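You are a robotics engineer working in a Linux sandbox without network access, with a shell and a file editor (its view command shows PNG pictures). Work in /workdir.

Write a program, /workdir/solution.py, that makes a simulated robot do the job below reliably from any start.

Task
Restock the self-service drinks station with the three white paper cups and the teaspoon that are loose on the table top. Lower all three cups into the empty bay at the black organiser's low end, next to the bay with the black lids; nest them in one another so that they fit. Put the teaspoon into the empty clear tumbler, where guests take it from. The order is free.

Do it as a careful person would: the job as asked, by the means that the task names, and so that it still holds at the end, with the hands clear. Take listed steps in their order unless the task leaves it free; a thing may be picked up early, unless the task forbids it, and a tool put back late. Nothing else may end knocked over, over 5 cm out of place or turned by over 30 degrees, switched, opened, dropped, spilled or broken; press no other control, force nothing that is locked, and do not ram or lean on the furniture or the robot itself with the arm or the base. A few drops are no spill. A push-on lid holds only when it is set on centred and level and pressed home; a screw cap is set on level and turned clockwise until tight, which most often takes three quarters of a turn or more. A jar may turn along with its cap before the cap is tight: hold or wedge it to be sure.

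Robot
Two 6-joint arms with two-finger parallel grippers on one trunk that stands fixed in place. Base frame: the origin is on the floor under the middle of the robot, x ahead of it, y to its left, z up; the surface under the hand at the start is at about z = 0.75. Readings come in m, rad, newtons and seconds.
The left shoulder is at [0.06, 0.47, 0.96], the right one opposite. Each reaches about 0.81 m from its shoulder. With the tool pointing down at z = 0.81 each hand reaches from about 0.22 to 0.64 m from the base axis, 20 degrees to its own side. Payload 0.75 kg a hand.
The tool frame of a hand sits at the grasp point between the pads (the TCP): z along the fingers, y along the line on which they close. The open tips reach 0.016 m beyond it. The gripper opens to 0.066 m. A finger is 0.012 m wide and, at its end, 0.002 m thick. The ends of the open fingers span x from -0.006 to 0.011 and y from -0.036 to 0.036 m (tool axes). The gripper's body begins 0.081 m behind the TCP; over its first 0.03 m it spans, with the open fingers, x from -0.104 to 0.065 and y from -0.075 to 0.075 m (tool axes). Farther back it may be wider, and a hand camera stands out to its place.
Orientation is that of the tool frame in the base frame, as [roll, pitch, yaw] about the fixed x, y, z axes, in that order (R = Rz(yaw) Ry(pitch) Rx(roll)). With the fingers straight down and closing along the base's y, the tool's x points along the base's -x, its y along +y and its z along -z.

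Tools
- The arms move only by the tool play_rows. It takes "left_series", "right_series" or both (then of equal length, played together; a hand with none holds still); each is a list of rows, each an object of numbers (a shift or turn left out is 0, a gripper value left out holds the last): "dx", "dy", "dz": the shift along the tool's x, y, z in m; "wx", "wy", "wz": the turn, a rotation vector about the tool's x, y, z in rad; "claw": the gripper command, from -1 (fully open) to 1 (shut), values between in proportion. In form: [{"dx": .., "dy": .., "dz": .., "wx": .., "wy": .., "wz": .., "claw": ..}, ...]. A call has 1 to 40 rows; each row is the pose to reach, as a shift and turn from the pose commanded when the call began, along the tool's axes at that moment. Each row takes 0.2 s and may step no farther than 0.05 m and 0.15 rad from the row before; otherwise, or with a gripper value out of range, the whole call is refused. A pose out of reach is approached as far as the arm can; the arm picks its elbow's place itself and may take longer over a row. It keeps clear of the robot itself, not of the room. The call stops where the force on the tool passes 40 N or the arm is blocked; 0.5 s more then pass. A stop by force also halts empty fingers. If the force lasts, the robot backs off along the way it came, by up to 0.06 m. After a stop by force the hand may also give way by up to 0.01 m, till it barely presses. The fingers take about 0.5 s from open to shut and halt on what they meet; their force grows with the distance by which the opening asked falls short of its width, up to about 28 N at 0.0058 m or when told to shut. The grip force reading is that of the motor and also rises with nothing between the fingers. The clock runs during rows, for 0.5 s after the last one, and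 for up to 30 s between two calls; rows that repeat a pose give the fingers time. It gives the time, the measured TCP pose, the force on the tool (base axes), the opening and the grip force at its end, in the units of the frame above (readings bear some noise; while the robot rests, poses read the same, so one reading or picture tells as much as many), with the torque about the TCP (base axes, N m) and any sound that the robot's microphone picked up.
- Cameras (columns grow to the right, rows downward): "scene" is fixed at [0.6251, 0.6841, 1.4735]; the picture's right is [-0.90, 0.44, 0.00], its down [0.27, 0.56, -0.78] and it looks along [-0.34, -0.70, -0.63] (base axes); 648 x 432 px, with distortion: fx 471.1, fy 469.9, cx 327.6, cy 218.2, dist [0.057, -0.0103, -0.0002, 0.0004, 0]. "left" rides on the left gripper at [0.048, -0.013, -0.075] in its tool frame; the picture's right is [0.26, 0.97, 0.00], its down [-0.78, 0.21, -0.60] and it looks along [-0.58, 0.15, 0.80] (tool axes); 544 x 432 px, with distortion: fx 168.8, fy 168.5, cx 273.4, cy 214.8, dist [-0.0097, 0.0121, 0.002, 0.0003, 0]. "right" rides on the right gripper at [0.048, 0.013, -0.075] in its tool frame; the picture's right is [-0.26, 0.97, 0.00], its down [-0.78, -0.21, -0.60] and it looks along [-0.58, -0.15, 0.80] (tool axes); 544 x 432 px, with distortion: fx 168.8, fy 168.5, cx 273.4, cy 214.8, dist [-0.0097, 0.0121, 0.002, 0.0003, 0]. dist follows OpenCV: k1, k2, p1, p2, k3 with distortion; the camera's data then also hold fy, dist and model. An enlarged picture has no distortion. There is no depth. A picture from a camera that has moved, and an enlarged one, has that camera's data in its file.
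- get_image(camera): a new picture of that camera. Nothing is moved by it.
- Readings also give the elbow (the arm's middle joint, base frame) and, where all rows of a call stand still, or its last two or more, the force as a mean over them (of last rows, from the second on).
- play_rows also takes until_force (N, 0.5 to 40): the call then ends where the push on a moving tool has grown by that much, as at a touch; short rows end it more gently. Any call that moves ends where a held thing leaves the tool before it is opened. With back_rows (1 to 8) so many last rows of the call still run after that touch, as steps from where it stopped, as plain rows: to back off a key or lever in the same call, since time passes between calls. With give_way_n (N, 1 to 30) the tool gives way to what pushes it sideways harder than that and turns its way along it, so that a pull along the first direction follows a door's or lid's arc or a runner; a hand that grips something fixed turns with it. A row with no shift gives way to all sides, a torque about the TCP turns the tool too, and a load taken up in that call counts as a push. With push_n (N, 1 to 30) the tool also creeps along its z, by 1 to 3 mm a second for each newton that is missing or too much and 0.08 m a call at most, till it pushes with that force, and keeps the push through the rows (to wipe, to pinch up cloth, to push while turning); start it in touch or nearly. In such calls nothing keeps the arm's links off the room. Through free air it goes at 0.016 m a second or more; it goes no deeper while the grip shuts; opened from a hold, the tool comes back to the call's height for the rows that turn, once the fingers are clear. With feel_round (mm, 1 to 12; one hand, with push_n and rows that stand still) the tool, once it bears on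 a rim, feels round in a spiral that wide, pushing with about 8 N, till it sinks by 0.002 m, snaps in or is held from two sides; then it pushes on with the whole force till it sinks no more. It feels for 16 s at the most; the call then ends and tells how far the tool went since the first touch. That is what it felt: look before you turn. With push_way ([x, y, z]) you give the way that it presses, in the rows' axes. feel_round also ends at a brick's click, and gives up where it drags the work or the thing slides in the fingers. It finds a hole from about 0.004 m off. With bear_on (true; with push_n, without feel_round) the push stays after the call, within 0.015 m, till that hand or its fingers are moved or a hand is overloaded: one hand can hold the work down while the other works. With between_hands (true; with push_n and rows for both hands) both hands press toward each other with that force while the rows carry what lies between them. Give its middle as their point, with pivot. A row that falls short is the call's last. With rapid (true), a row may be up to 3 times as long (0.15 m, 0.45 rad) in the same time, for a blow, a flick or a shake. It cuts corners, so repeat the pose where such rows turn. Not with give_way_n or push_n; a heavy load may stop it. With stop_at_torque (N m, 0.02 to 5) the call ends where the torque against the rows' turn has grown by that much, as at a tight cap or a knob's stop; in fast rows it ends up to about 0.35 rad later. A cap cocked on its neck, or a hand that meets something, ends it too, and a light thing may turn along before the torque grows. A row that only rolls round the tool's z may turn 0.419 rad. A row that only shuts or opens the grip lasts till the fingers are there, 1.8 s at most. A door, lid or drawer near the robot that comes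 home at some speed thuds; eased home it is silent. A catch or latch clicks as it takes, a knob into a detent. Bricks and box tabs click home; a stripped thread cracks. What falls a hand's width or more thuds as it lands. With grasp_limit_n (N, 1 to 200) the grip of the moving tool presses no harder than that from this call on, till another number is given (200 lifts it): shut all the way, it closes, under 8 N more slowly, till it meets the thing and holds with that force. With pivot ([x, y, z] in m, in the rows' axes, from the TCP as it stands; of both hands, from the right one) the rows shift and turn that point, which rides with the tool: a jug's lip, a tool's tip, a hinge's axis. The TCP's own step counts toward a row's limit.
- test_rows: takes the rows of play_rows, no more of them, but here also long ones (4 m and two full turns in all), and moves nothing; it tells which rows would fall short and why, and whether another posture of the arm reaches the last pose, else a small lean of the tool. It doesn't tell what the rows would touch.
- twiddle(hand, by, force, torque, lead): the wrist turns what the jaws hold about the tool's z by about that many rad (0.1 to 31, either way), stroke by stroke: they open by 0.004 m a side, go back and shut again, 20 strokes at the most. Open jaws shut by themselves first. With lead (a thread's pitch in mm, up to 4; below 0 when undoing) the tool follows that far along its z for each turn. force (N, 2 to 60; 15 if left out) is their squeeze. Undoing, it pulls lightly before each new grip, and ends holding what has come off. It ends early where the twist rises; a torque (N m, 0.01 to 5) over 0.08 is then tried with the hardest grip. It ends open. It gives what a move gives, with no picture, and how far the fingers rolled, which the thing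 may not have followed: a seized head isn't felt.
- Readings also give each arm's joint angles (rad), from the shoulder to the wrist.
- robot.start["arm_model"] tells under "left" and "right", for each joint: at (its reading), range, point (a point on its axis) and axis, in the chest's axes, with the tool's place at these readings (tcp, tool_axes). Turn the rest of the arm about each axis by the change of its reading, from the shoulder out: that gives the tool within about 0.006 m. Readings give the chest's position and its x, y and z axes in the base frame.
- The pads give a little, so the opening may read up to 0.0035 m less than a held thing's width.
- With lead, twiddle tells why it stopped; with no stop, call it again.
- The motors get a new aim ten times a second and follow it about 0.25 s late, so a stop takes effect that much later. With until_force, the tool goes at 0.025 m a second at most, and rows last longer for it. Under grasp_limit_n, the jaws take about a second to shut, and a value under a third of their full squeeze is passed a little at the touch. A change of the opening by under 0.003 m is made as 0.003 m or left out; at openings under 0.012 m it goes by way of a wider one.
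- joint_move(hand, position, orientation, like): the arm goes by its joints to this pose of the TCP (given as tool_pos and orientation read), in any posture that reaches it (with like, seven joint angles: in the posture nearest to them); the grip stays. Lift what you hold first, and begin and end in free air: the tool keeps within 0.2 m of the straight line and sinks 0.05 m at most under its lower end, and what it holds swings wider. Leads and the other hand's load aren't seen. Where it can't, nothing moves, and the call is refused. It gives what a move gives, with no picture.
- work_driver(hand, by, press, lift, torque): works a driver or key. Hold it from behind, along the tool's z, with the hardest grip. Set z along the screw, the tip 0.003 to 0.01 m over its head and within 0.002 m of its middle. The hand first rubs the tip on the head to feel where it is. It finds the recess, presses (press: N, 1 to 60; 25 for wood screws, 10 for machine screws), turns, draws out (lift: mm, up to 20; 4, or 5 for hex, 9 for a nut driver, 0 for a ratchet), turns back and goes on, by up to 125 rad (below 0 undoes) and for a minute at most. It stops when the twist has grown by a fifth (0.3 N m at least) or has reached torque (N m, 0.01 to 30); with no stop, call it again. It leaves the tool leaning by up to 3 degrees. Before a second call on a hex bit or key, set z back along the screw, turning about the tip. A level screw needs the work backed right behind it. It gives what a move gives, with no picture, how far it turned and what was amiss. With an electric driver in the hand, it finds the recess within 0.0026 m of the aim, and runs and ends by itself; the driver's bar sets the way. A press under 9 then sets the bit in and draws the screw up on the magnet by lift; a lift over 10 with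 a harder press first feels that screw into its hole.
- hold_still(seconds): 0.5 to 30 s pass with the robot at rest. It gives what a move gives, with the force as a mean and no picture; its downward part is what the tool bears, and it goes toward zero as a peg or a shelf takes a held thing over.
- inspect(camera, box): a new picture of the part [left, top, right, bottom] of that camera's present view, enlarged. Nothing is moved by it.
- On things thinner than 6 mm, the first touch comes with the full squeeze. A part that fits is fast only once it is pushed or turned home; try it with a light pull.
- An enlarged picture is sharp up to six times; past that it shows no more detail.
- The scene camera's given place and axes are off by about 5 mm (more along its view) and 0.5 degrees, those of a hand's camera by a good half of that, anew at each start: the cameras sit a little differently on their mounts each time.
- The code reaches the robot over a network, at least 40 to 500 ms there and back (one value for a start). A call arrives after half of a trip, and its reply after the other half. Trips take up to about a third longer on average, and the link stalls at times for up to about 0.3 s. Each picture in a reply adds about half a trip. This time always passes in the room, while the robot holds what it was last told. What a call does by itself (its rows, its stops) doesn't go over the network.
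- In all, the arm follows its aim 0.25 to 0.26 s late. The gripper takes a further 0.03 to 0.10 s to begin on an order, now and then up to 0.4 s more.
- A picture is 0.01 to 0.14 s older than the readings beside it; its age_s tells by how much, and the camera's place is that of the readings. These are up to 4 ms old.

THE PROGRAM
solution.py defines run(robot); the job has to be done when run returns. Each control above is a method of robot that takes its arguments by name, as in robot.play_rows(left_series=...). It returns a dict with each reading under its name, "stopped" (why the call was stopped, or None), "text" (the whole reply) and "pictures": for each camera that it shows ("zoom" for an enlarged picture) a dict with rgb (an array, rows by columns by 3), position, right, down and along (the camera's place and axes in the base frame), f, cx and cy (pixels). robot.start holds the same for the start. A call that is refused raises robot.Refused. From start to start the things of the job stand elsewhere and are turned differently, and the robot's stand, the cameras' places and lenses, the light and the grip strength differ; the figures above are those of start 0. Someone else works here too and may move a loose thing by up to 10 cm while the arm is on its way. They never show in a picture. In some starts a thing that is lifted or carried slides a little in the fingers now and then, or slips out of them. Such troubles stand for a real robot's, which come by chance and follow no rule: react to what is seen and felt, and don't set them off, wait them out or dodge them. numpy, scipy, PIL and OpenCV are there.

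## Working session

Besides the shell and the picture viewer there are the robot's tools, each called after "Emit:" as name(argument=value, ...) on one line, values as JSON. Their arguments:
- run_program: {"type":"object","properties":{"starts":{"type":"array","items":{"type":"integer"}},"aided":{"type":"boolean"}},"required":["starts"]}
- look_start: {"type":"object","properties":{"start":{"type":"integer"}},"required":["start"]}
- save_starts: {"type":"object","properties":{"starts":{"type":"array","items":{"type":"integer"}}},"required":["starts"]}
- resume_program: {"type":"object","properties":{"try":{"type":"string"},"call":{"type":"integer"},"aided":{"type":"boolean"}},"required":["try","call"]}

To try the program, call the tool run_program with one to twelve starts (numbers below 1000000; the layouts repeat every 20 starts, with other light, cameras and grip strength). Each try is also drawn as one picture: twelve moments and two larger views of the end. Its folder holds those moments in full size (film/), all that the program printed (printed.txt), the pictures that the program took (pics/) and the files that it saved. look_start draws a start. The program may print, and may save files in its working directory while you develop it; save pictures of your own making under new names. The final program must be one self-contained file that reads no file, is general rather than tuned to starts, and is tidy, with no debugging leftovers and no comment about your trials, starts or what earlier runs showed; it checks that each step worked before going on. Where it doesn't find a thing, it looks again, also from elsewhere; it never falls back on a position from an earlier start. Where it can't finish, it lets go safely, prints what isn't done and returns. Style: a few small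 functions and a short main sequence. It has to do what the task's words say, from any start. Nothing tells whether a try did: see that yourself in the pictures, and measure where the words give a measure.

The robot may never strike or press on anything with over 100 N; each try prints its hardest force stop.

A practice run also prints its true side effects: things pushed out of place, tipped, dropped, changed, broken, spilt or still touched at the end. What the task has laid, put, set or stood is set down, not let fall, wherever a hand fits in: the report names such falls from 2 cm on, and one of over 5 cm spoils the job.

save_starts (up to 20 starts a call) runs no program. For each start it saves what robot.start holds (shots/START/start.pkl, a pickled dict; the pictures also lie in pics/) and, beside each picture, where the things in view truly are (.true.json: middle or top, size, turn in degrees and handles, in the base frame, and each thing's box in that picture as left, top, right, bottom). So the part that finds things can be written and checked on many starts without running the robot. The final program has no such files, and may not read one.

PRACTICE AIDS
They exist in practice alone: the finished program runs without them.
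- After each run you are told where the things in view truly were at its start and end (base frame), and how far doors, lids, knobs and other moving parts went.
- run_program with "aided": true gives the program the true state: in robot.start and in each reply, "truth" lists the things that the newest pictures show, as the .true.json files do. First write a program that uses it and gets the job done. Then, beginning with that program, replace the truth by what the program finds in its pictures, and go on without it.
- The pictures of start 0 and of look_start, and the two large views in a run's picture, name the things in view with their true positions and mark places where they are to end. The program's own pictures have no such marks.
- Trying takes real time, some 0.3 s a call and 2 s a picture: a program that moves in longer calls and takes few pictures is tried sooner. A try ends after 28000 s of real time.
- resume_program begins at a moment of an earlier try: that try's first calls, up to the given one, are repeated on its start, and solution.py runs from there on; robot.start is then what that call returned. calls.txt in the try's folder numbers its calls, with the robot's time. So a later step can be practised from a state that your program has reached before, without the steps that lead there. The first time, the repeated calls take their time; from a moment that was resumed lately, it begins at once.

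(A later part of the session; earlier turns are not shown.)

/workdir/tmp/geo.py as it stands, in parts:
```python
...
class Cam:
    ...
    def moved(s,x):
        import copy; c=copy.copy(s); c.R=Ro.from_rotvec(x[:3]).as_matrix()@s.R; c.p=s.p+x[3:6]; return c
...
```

Emit:
run_program(starts=[60,63,64,65,66,69,70,71,74,79,82,87], aided=false)

```text
start 60: the program ran to its end; ended at 1284 s after 434 calls; force stops 0; side effects: none; picture: runs/028_start60/film.png
truly, at the start (base frame, m): paper cup middle [0.451, 0.171, 0.815], turned 73.0 degrees; front left organiser bay top [0.596, 0.163, 0.753], turned -90.0 degrees; paper cup middle [0.422, 0.314, 0.815], turned 23.0 degrees; paper cup middle [0.249, 0.207, 0.815], turned -137.0 degrees; teaspoon middle [0.351, -0.042, 0.757], turned 176.0 degrees; tumbler middle [0.483, -0.198, 0.796], turned 140.0 degrees; cup lid middle [0.313, 0.481, 0.779], turned -115.0 degrees; cup lid middle [0.313, 0.481, 0.773], turned 178.0 degrees; cup lid middle [0.313, 0.481, 0.767], turned 110.0 degrees; cup lid middle [0.44, 0.509, 0.785], turned -48.0 degrees; plastic bag middle [0.38, 0.497, 0.773]; cup lid middle [0.44, 0.509, 0.779], turned -115.0 degrees; cup lid middle [0.44, 0.509, 0.773], turned 177.0 degrees; wooden tray middle [0.378, 0.486, 0.758], turned -90.0 degrees; cup lid middle [0.44, 0.509, 0.767], turned 110.0 degrees; cup lid middle [0.596, 0.037, 0.791], turned 120.0 degrees
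truly, at the end (base frame, m): paper cup middle [0.594, 0.165, 0.818], turned 12.0 degrees; front left organiser bay top [0.596, 0.163, 0.753], turned -90.0 degrees; paper cup middle [0.594, 0.165, 0.835], turned 64.0 degrees; paper cup middle [0.594, 0.165, 0.851], turned 90.0 degrees; teaspoon middle [0.492, -0.207, 0.817], turned 137.0 degrees; tumbler middle [0.483, -0.198, 0.796], turned 140.0 degrees; sponge middle [0.285, -0.82, 0.766]; cup lid middle [0.313, 0.481, 0.779], turned -115.0 degrees; cup lid middle [0.313, 0.481, 0.773], turned 178.0 degrees; cup lid middle [0.313, 0.481, 0.767], turned 110.0 degrees; plastic bag middle [0.38, 0.497, 0.773]; cup lid middle [0.44, 0.509, 0.785], turned -48.0 degrees
the right hand cannot bring the teaspoon to the tumbler
the right hand cannot bring the teaspoon to the tumbler
Done.

start 63: the program ran to its end; ended at 1219 s after 407 calls; force stops 0; side effects: none; picture: runs/028_start63/film.png
truly, at the start (base frame, m): paper cup middle [0.393, 0.129, 0.815], turned -76.0 degrees; front left organiser bay top [0.596, 0.163, 0.753], turned -90.0 degrees; paper cup middle [0.412, 0.283, 0.815], turned -169.0 degrees; paper cup middle [0.256, 0.26, 0.815], turned 50.0 degrees; teaspoon middle [0.285, -0.119, 0.757], turned -125.0 degrees; tumbler middle [0.596, -0.137, 0.796], turned 47.0 degrees; cup lid middle [0.596, 0.037, 0.791], turned 120.0 degrees; cup lid middle [0.596, 0.037, 0.785], turned 30.0 degrees; cup lid middle [0.313, 0.481, 0.779], turned -115.0 degrees; cup lid middle [0.313, 0.481, 0.773], turned 178.0 degrees
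truly, at the end (base frame, m): paper cup middle [0.597, 0.161, 0.818], turned -136.0 degrees; front left organiser bay top [0.596, 0.163, 0.753], turned -90.0 degrees; paper cup middle [0.597, 0.161, 0.836], turned 100.0 degrees; paper cup middle [0.597, 0.16, 0.852], turned -103.0 degrees; teaspoon middle [0.601, -0.125, 0.817], turned -115.0 degrees; tumbler middle [0.596, -0.137, 0.796], turned 47.0 degrees; sponge middle [0.285, -0.82, 0.766]; cup lid middle [0.313, 0.481, 0.779], turned -115.0 degrees; cup lid middle [0.313, 0.481, 0.773], turned 178.0 degrees; cup lid middle [0.313, 0.481, 0.767], turned 110.0 degrees; plastic bag middle [0.38, 0.497, 0.773]; cup lid middle [0.44, 0.509, 0.785], turned -48.0 degrees; cup lid middle [0.44, 0.509, 0.779], turned -115.0 degrees
the cup is no longer where it was
Done.

start 64: the program ran to its end; ended at 1056 s after 345 calls; force stops 0; side effects: none; picture: runs/028_start64/film.png
truly, at the start (base frame, m): paper cup middle [0.471, 0.154, 0.815], turned -90.0 degrees; front left organiser bay top [0.596, 0.163, 0.753], turned -90.0 degrees; paper cup middle [0.42, 0.28, 0.815], turned -102.0 degrees; paper cup middle [0.247, 0.198, 0.815], turned 7.0 degrees; teaspoon middle [0.439, 0.039, 0.757], turned 41.0 degrees; tumbler middle [0.548, -0.242, 0.796], turned -5.0 degrees; cup lid middle [0.313, 0.481, 0.779], turned -115.0 degrees; cup lid middle [0.44, 0.509, 0.785], turned -48.0 degrees; cup lid middle [0.313, 0.481, 0.773], turned 178.0 degrees; plastic bag middle [0.38, 0.497, 0.773]; cup lid middle [0.44, 0.509, 0.779], turned -115.0 degrees; cup lid middle [0.313, 0.481, 0.767], turned 110.0 degrees; cup lid middle [0.44, 0.509, 0.773], turned 177.0 degrees; wooden tray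 middle [0.378, 0.486, 0.758], turned -90.0 degrees; cup lid middle [0.44, 0.509, 0.767], turned 110.0 degrees; cup lid middle [0.596, 0.037, 0.791], turned 120.0 degrees
truly, at the end (base frame, m): paper cup middle [0.601, 0.155, 0.818], turned -144.0 degrees; paper cup middle [0.601, 0.155, 0.834], turned 106.0 degrees; paper cup middle [0.601, 0.155, 0.851], turned -127.0 degrees; teaspoon middle [0.548, -0.229, 0.817], turned -91.0 degrees; tumbler middle [0.548, -0.242, 0.796], turned -5.0 degrees; sponge middle [0.285, -0.82, 0.766]; cup lid middle [0.313, 0.481, 0.779], turned -115.0 degrees; cup lid middle [0.313, 0.481, 0.773], turned 178.0 degrees; cup lid middle [0.313, 0.481, 0.767], turned 110.0 degrees; plastic bag middle [0.38, 0.497, 0.773]; cup lid middle [0.44, 0.509, 0.785], turned -48.0 degrees
Done.

start 65: the program ran to its end; ended at 1048 s after 353 calls; force stops 0; side effects: none; picture: runs/028_start65/film.png
truly, at the start (base frame, m): paper cup middle [0.422, 0.145, 0.815], turned 128.0 degrees; front left organiser bay top [0.596, 0.163, 0.753], turned -90.0 degrees; paper cup middle [0.415, 0.29, 0.815], turned -118.0 degrees; paper cup middle [0.266, 0.21, 0.815], turned -47.0 degrees; teaspoon middle [0.357, -0.043, 0.757], turned 114.0 degrees; tumbler middle [0.584, -0.105, 0.796], turned 154.0 degrees; cup lid middle [0.313, 0.481, 0.779], turned -115.0 degrees; cup lid middle [0.313, 0.481, 0.773], turned 178.0 degrees; cup lid middle [0.313, 0.481, 0.767], turned 110.0 degrees; plastic bag middle [0.38, 0.497, 0.773]; wooden tray middle [0.378, 0.486, 0.758], turned -90.0 degrees; cup lid middle [0.44, 0.509, 0.785], turned -48.0 degrees; cup lid middle [0.44, 0.509, 0.779], turned -115.0 degrees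; cup lid middle [0.44, 0.509, 0.773], turned 177.0 degrees; cup lid middle [0.596, 0.037, 0.791], turned 120.0 degrees; cup lid middle [0.596, 0.037, 0.785], turned 30.0 degrees
truly, at the end (base frame, m): paper cup middle [0.594, 0.167, 0.818], turned 94.0 degrees; front left organiser bay top [0.596, 0.163, 0.753], turned -90.0 degrees; paper cup middle [0.594, 0.167, 0.836], turned 104.0 degrees; paper cup middle [0.594, 0.167, 0.852], turned -166.0 degrees; teaspoon middle [0.597, -0.105, 0.817], turned -179.0 degrees; tumbler middle [0.584, -0.105, 0.796], turned 154.0 degrees; sponge middle [0.285, -0.82, 0.766]; cup lid middle [0.313, 0.481, 0.779], turned -115.0 degrees; cup lid middle [0.313, 0.481, 0.773], turned 178.0 degrees; cup lid middle [0.313, 0.481, 0.767], turned 110.0 degrees; plastic bag middle [0.38, 0.497, 0.773]; cup lid middle [0.44, 0.509, 0.785], turned -48.0 degrees
Done.

start 66: the program ran to its end; ended at 1480 s after 473 calls; force stops 0; side effects: none; picture: runs/028_start66/film.png
truly, at the start (base frame, m): paper cup middle [0.447, 0.216, 0.815], turned 161.0 degrees; front left organiser bay top [0.596, 0.213, 0.753], turned -90.0 degrees; paper cup middle [0.4, 0.34, 0.815], turned -90.0 degrees; paper cup middle [0.255, 0.25, 0.815], turned -12.0 degrees; teaspoon middle [0.409, 0.068, 0.757], turned -107.0 degrees; tumbler middle [0.471, -0.128, 0.796], turned -84.0 degrees; cup lid middle [0.515, -0.625, 0.758], turned 10.0 degrees; cup lid middle [0.313, 0.531, 0.779], turned -115.0 degrees; cup lid middle [0.313, 0.531, 0.773], turned 178.0 degrees; cup lid middle [0.313, 0.531, 0.767], turned 110.0 degrees; plastic bag middle [0.38, 0.547, 0.773]; cup lid middle [0.44, 0.559, 0.785], turned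 -48.0 degrees; wooden tray middle [0.378, 0.536, 0.758], turned -89.0 degrees; cup lid middle [0.44, 0.559, 0.779], turned -115.0 degrees; cup lid middle [0.44, 0.559, 0.773], turned 177.0 degrees; cup lid middle [0.44, 0.559, 0.767], turned 110.0 degrees
truly, at the end (base frame, m): paper cup middle [0.594, 0.212, 0.818], turned 125.0 degrees; front left organiser bay top [0.595, 0.213, 0.753], turned -90.0 degrees; paper cup middle [0.594, 0.212, 0.834], turned -162.0 degrees; paper cup middle [0.594, 0.212, 0.85], turned -93.0 degrees; teaspoon middle [0.483, -0.125, 0.817], turned -163.0 degrees; tumbler middle [0.471, -0.128, 0.796], turned -84.0 degrees; sponge middle [0.285, -0.77, 0.766]; cup lid middle [0.313, 0.531, 0.779], turned -115.0 degrees; cup lid middle [0.313, 0.531, 0.773], turned 178.0 degrees; cup lid middle [0.313, 0.531, 0.767], turned 110.0 degrees; plastic bag middle [0.38, 0.547, 0.773]; cup lid middle [0.44, 0.559, 0.785], turned -48.0 degrees; cup lid middle [0.44, 0.559, 0.779], turned -115.0 degrees; wooden tray middle [0.378, 0.536, 0.758], turned -89.0 degrees; cup lid middle [0.44, 0.559, 0.773], turned 177.0 degrees; cup lid middle [0.44, 0.559, 0.767], turned 110.0 degrees
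the cup is no longer where it was
the left hand cannot bring the teaspoon to the tumbler
the left hand cannot bring the teaspoon to the tumbler
Done.

start 69: the program ran to its end; ended at 1091 s after 377 calls; force stops 0; side effects: none; picture: runs/028_start69/film.png
truly, at the start (base frame, m): paper cup middle [0.44, 0.167, 0.815], turned -169.0 degrees; front left organiser bay top [0.596, 0.163, 0.753], turned -90.0 degrees; paper cup middle [0.424, 0.306, 0.815], turned 56.0 degrees; paper cup middle [0.276, 0.214, 0.815], turned 179.0 degrees; teaspoon middle [0.277, -0.134, 0.757], turned -113.0 degrees; tumbler middle [0.596, -0.151, 0.796], turned -166.0 degrees; cup lid middle [0.313, 0.481, 0.779], turned -115.0 degrees; cup lid middle [0.313, 0.481, 0.773], turned 178.0 degrees; cup lid middle [0.313, 0.481, 0.767], turned 110.0 degrees; plastic bag middle [0.38, 0.497, 0.773]; cup lid middle [0.44, 0.509, 0.785], turned -48.0 degrees; wooden tray middle [0.378, 0.486, 0.758], turned -89.0 degrees; cup lid middle [0.44, 0.509, 0.779], turned -115.0 degrees; cup lid middle [0.44, 0.509, 0.773], turned 177.0 degrees; cup lid middle [0.596, 0.037, 0.791], turned 120.0 degrees; cup lid middle [0.44, 0.509, 0.767], turned 110.0 degrees
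truly, at the end (base frame, m): paper cup middle [0.597, 0.163, 0.818], turned 132.0 degrees; front left organiser bay top [0.595, 0.163, 0.753], turned -90.0 degrees; paper cup middle [0.597, 0.163, 0.834], turned -88.0 degrees; paper cup middle [0.597, 0.163, 0.85], turned 47.0 degrees; teaspoon middle [0.6, -0.139, 0.817], turned -110.0 degrees; tumbler middle [0.596, -0.151, 0.796], turned -166.0 degrees; sponge middle [0.285, -0.82, 0.766]; cup lid middle [0.313, 0.481, 0.779], turned -115.0 degrees; cup lid middle [0.313, 0.481, 0.773], turned 178.0 degrees; cup lid middle [0.313, 0.481, 0.767], turned 110.0 degrees; plastic bag middle [0.38, 0.497, 0.773]; cup lid middle [0.44, 0.509, 0.785], turned -48.0 degrees
Done.

start 70: the program ran to its end; ended at 1167 s after 378 calls; force stops 0; side effects: none; picture: runs/028_start70/film.png
truly, at the start (base frame, m): paper cup middle [0.442, 0.165, 0.815], turned 71.0 degrees; front left organiser bay top [0.596, 0.163, 0.753], turned -90.0 degrees; paper cup middle [0.372, 0.288, 0.815], turned -171.0 degrees; paper cup middle [0.243, 0.209, 0.815], turned -95.0 degrees; teaspoon middle [0.357, -0.146, 0.757], turned -20.0 degrees; tumbler middle [0.599, -0.147, 0.796], turned -20.0 degrees; cup lid middle [0.596, 0.037, 0.791], turned 120.0 degrees; cup lid middle [0.596, 0.037, 0.785], turned 30.0 degrees
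truly, at the end (base frame, m): paper cup middle [0.596, 0.163, 0.818], turned 86.0 degrees; front left organiser bay top [0.595, 0.163, 0.753], turned -90.0 degrees; paper cup middle [0.595, 0.163, 0.834], turned 40.0 degrees; paper cup middle [0.595, 0.163, 0.851], turned 145.0 degrees; teaspoon middle [0.612, -0.147, 0.817], turned -179.0 degrees; tumbler middle [0.599, -0.147, 0.796], turned -20.0 degrees; sponge middle [0.285, -0.82, 0.766]; cup lid middle [0.313, 0.481, 0.779], turned -115.0 degrees; cup lid middle [0.313, 0.481, 0.773], turned 178.0 degrees; cup lid middle [0.313, 0.481, 0.767], turned 110.0 degrees; plastic bag middle [0.38, 0.497, 0.773]; cup lid middle [0.44, 0.509, 0.785], turned -48.0 degrees
Done.

start 71: the program ran to its end; ended at 1267 s after 407 calls; force stops 0; side effects: none; picture: runs/028_start71/film.png
truly, at the start (base frame, m): paper cup middle [0.452, 0.123, 0.815], turned 128.0 degrees; front left organiser bay top [0.596, 0.163, 0.753], turned -90.0 degrees; paper cup middle [0.396, 0.271, 0.815], turned 172.0 degrees; paper cup middle [0.257, 0.218, 0.815], turned 153.0 degrees; teaspoon middle [0.391, -0.103, 0.757], turned -176.0 degrees; tumbler middle [0.524, -0.186, 0.796], turned 73.0 degrees; cup lid middle [0.596, 0.037, 0.791], turned 120.0 degrees; cup lid middle [0.596, 0.037, 0.785], turned 30.0 degrees; cup lid middle [0.313, 0.481, 0.779], turned -115.0 degrees
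truly, at the end (base frame, m): paper cup middle [0.595, 0.165, 0.818], turned 32.0 degrees; front left organiser bay top [0.596, 0.163, 0.753], turned -90.0 degrees; paper cup middle [0.595, 0.165, 0.835], turned 25.0 degrees; paper cup middle [0.595, 0.164, 0.85], turned 3.0 degrees; teaspoon middle [0.535, -0.193, 0.817], turned 149.0 degrees; tumbler middle [0.524, -0.186, 0.796], turned 73.0 degrees; sponge middle [0.285, -0.82, 0.766]; cup lid middle [0.313, 0.481, 0.779], turned -115.0 degrees; cup lid middle [0.313, 0.481, 0.773], turned 178.0 degrees; cup lid middle [0.313, 0.481, 0.767], turned 110.0 degrees; plastic bag middle [0.38, 0.497, 0.773]; cup lid middle [0.44, 0.509, 0.785], turned -48.0 degrees
the cup is no longer where it was
Done.

start 74: the program ran to its end; ended at 1259 s after 442 calls; force stops 0; side effects: none; picture: runs/028_start74/film.png
truly, at the start (base frame, m): paper cup middle [0.407, 0.131, 0.815], turned -15.0 degrees; front left organiser bay top [0.596, 0.163, 0.753], turned -90.0 degrees; paper cup middle [0.341, 0.307, 0.815], turned -55.0 degrees; paper cup middle [0.275, 0.157, 0.815], turned 8.0 degrees; teaspoon middle [0.232, 0.023, 0.757], turned -70.0 degrees; tumbler middle [0.55, -0.223, 0.796], turned 33.0 degrees; cup lid middle [0.313, 0.481, 0.779], turned -115.0 degrees; cup lid middle [0.313, 0.481, 0.773], turned 178.0 degrees; cup lid middle [0.44, 0.509, 0.785], turned -48.0 degrees; plastic bag middle [0.38, 0.497, 0.773]; cup lid middle [0.313, 0.481, 0.767], turned 110.0 degrees; cup lid middle [0.44, 0.509, 0.779], turned -115.0 degrees; cup lid middle [0.44, 0.509, 0.773], turned 177.0 degrees; wooden tray middle [0.378, 0.486, 0.758], turned -89.0 degrees; cup lid middle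 [0.44, 0.509, 0.767], turned 110.0 degrees; cup lid middle [0.596, 0.037, 0.791], turned 120.0 degrees
truly, at the end (base frame, m): paper cup middle [0.597, 0.167, 0.818], turned -46.0 degrees; paper cup middle [0.597, 0.167, 0.835], turned 142.0 degrees; paper cup middle [0.597, 0.167, 0.851], turned -110.0 degrees; teaspoon middle [0.562, -0.228, 0.817], turned 148.0 degrees; tumbler middle [0.55, -0.223, 0.796], turned 33.0 degrees; sponge middle [0.285, -0.82, 0.766]; cup lid middle [0.313, 0.481, 0.779], turned -115.0 degrees; cup lid middle [0.313, 0.481, 0.773], turned 178.0 degrees; cup lid middle [0.313, 0.481, 0.767], turned 110.0 degrees; plastic bag middle [0.38, 0.497, 0.773]; cup lid middle [0.44, 0.509, 0.785], turned -48.0 degrees
Done.

start 79: the program ran to its end; ended at 1405 s after 471 calls; force stops 0; side effects: none; picture: runs/028_start79/film.png
truly, at the start (base frame, m): paper cup middle [0.415, 0.141, 0.815], turned 166.0 degrees; front left organiser bay top [0.596, 0.163, 0.753], turned -90.0 degrees; paper cup middle [0.421, 0.297, 0.815], turned -130.0 degrees; paper cup middle [0.274, 0.197, 0.815], turned -116.0 degrees; teaspoon middle [0.291, 0.023, 0.757], turned -88.0 degrees; tumbler middle [0.615, -0.141, 0.796], turned 2.0 degrees; cup lid middle [0.596, 0.037, 0.791], turned 120.0 degrees; cup lid middle [0.596, 0.037, 0.785], turned 30.0 degrees; cup lid middle [0.313, 0.481, 0.779], turned -115.0 degrees; cup lid middle [0.313, 0.481, 0.773], turned 178.0 degrees; cup lid middle [0.313, 0.481, 0.767], turned 110.0 degrees
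truly, at the end (base frame, m): paper cup middle [0.595, 0.167, 0.818], turned 107.0 degrees; front left organiser bay top [0.595, 0.163, 0.753], turned -90.0 degrees; paper cup middle [0.594, 0.167, 0.834], turned 84.0 degrees; paper cup middle [0.594, 0.167, 0.85], turned 110.0 degrees; teaspoon middle [0.628, -0.14, 0.817], turned -178.0 degrees; tumbler middle [0.615, -0.141, 0.796], turned 2.0 degrees; sponge middle [0.285, -0.82, 0.766]; cup lid middle [0.313, 0.481, 0.779], turned -115.0 degrees; cup lid middle [0.313, 0.481, 0.773], turned 178.0 degrees; cup lid middle [0.313, 0.481, 0.767], turned 110.0 degrees; plastic bag middle [0.38, 0.497, 0.773]; cup lid middle [0.44, 0.509, 0.785], turned -48.0 degrees
the cup is no longer where it was
Done.

start 82: the program ran to its end; ended at 1210 s after 405 calls; force stops 0; side effects: none; picture: runs/028_start82/film.png
truly, at the start (base frame, m): paper cup middle [0.394, 0.235, 0.815], turned -88.0 degrees; front left organiser bay top [0.596, 0.213, 0.753], turned -90.0 degrees; paper cup middle [0.417, 0.373, 0.815], turned -113.0 degrees; paper cup middle [0.254, 0.25, 0.815], turned -18.0 degrees; teaspoon middle [0.24, -0.011, 0.757], turned -48.0 degrees; tumbler middle [0.504, -0.198, 0.796], turned 148.0 degrees; cup lid middle [0.515, -0.625, 0.758], turned 10.0 degrees; cup lid middle [0.515, -0.75, 0.758], turned -60.0 degrees; sponge middle [0.285, -0.77, 0.766]
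truly, at the end (base frame, m): paper cup middle [0.597, 0.21, 0.818], turned -165.0 degrees; front left organiser bay top [0.595, 0.213, 0.753], turned -90.0 degrees; paper cup middle [0.597, 0.21, 0.834], turned 150.0 degrees; paper cup middle [0.597, 0.209, 0.852], turned -65.0 degrees; teaspoon middle [0.512, -0.208, 0.817], turned 132.0 degrees; tumbler middle [0.504, -0.198, 0.796], turned 148.0 degrees; sponge middle [0.285, -0.77, 0.766]; cup lid middle [0.313, 0.531, 0.779], turned -115.0 degrees; cup lid middle [0.313, 0.531, 0.773], turned 178.0 degrees; cup lid middle [0.313, 0.531, 0.767], turned 110.0 degrees; plastic bag middle [0.38, 0.547, 0.773]; cup lid middle [0.44, 0.559, 0.785], turned -48.0 degrees; cup lid middle [0.44, 0.559, 0.779], turned -115.0 degrees; wooden tray middle [0.378, 0.536, 0.758], turned -89.0 degrees; cup lid middle [0.44, 0.559, 0.773], turned 177.0 degrees; cup lid middle [0.44, 0.559, 0.767], turned 110.0 degrees
Done.

start 87: the program ran to its end; ended at 1502 s after 485 calls; force stops 0; side effects: none; picture: runs/028_start87/film.png
truly, at the start (base frame, m): paper cup middle [0.46, 0.2, 0.815], turned -100.0 degrees; front left organiser bay top [0.596, 0.213, 0.753], turned -90.0 degrees; paper cup middle [0.418, 0.333, 0.815], turned -63.0 degrees; paper cup middle [0.289, 0.234, 0.815], turned -166.0 degrees; teaspoon middle [0.299, 0.142, 0.757], turned -171.0 degrees; tumbler middle [0.565, -0.047, 0.796], turned 40.0 degrees; cup lid middle [0.596, 0.087, 0.791], turned 120.0 degrees; cup lid middle [0.596, 0.087, 0.785], turned 30.0 degrees; cup lid middle [0.596, 0.087, 0.779], turned -60.0 degrees; cup lid middle [0.313, 0.531, 0.779], turned -115.0 degrees; cup lid middle [0.313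, 0.531, 0.773], turned 178.0 degrees; cup lid middle [0.313, 0.531, 0.767], turned 110.0 degrees; plastic bag middle [0.38, 0.547, 0.773]
truly, at the end (base frame, m): paper cup middle [0.602, 0.207, 0.818], turned -113.0 degrees; front left organiser bay top [0.596, 0.213, 0.753], turned -90.0 degrees; paper cup middle [0.603, 0.207, 0.834], turned -135.0 degrees; paper cup middle [0.602, 0.207, 0.852], turned 104.0 degrees; teaspoon middle [0.578, -0.045, 0.817], turned -169.0 degrees; tumbler middle [0.565, -0.047, 0.796], turned 40.0 degrees; sponge middle [0.285, -0.77, 0.766]; cup lid middle [0.313, 0.531, 0.779], turned -115.0 degrees; cup lid middle [0.313, 0.531, 0.773], turned 178.0 degrees; cup lid middle [0.313, 0.531, 0.767], turned 110.0 degrees; plastic bag middle [0.38, 0.547, 0.773]; cup lid middle [0.44, 0.559, 0.785], turned -48.0 degrees; cup lid middle [0.44, 0.559, 0.779], turned -115.0 degrees; wooden tray middle [0.378, 0.536, 0.758], turned -90.0 degrees; cup lid middle [0.44, 0.559, 0.773], turned 177.0 degrees; cup lid middle [0.44, 0.559, 0.767], turned 110.0 degrees
the cup is no longer where it was
the left hand cannot bring the teaspoon to the tumbler
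the left hand cannot bring the teaspoon to the tumbler
Done.
```

View /workdir/runs/028_start87/film.png

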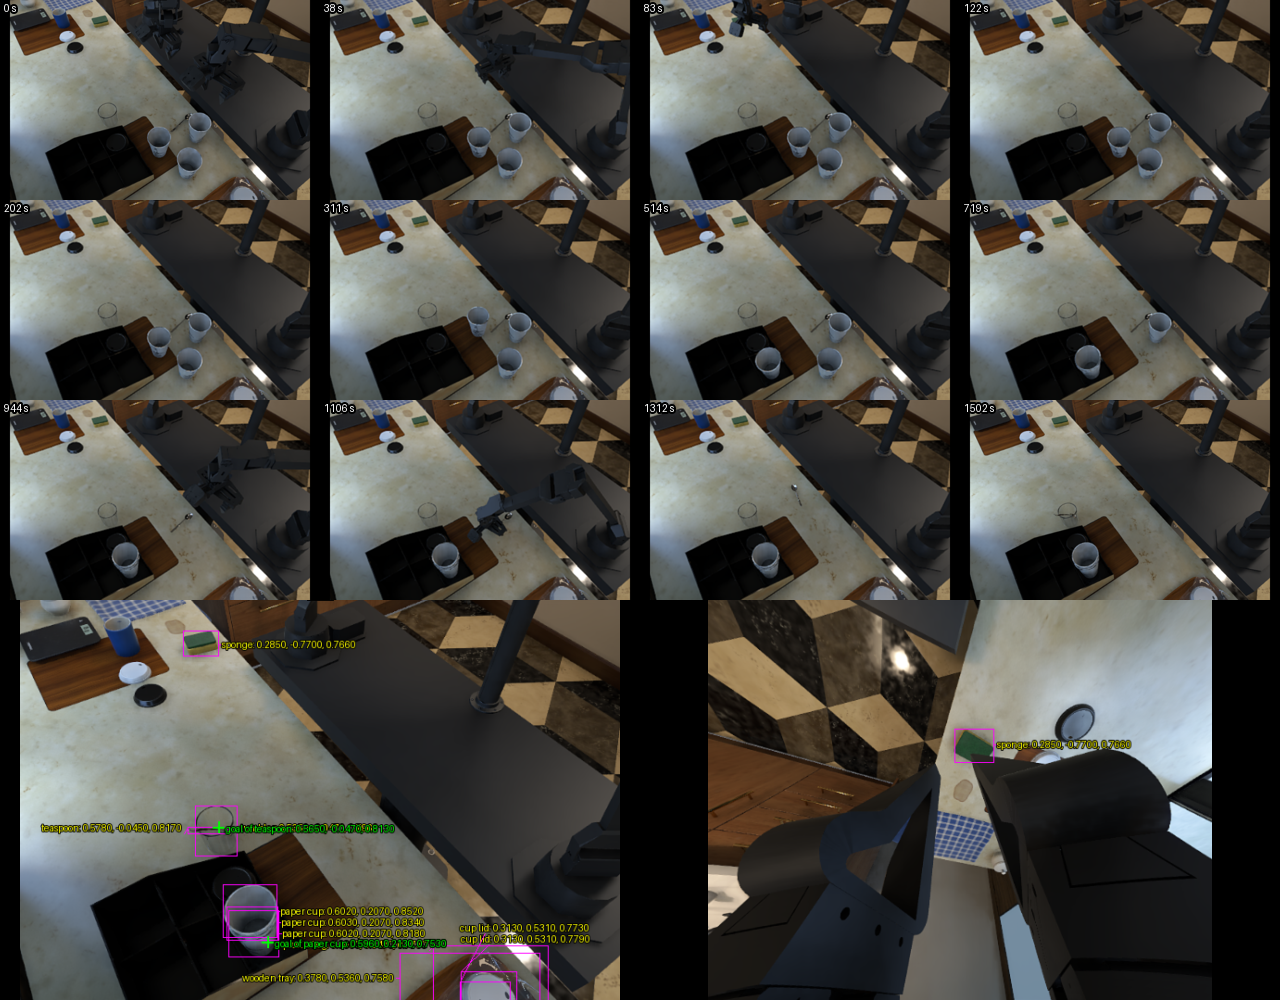

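```bash
cd /workdir; cmp solution.py runs/028_start87/solution.py && echo same; grep -n -i -E "truth|pickle|debug|open\(|imwrite|start [0-9]|trial[^s]" solution.py; python - <<'EOF'
import cv2,numpy as np,glob
rows=[]
for s in (63,66,71,79):
    F=sorted(glob.glob(f'runs/028_start{s}/film/*.png'))
    pick=[F[i] for i in (3,5,6,7,8,11)]
    r=[]
    for f in pick:
        im=cv2.resize(cv2.imread(f),(300,200)); im=(255*(im/255)**.75).astype(np.uint8)
        cv2.putText(im,f'{s} '+f.split('_')[-1][:-4],(4,16),0,.5,(0,255,255),1); r.append(im)
    rows.append(np.hstack(r))
cv2.imwrite('tmp/moved.png',np.vstack(rows))
EOF
```

```text
same
```

View /workdir/tmp/moved.png

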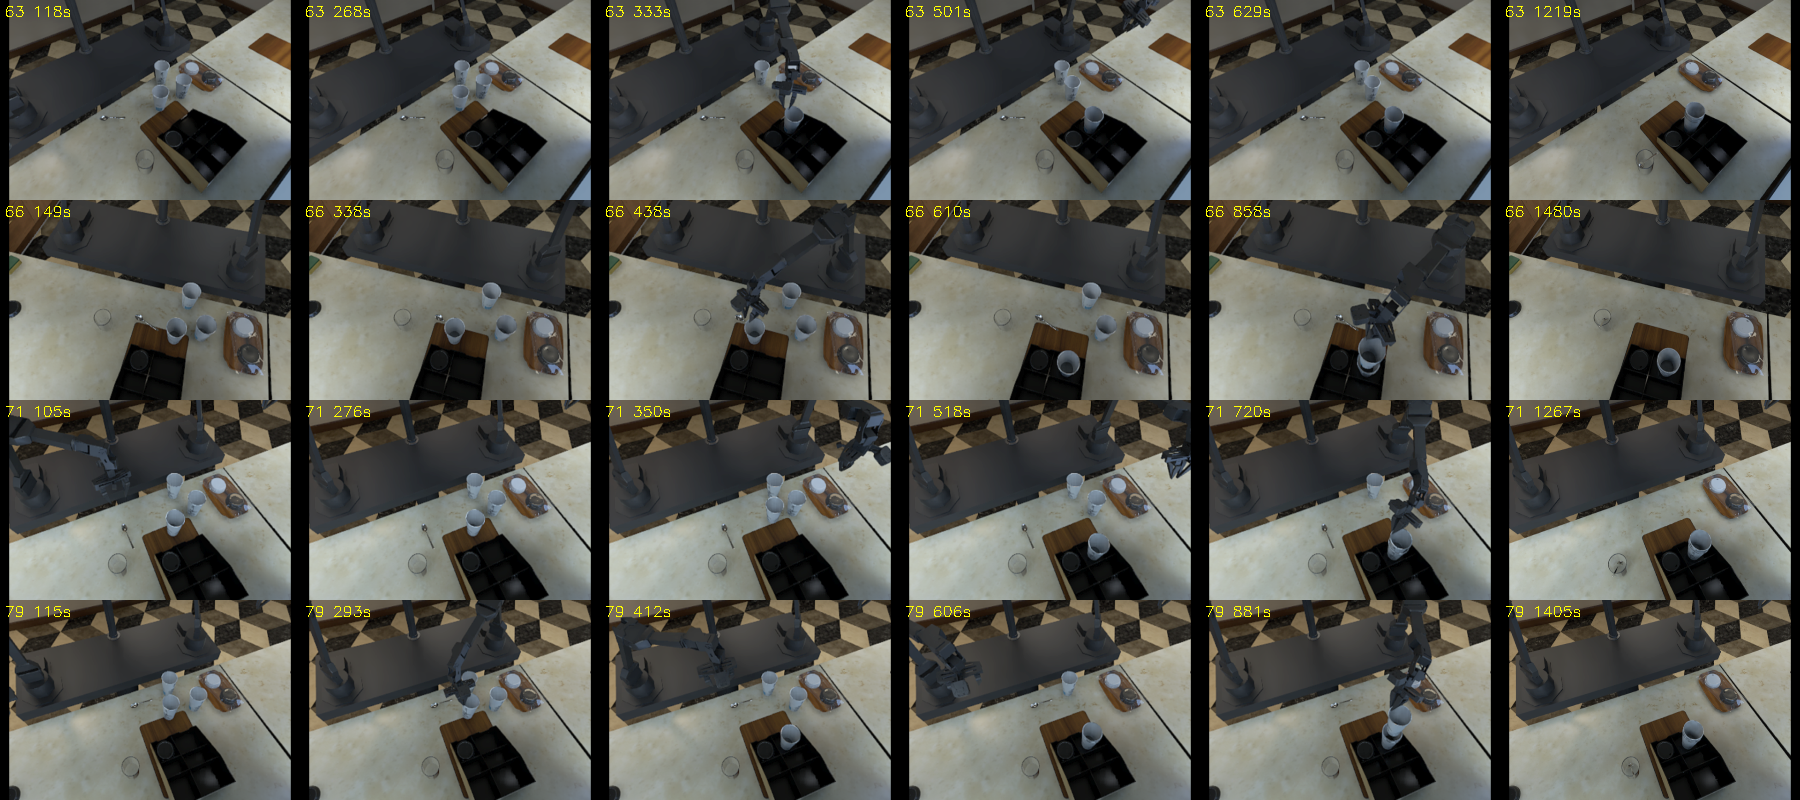

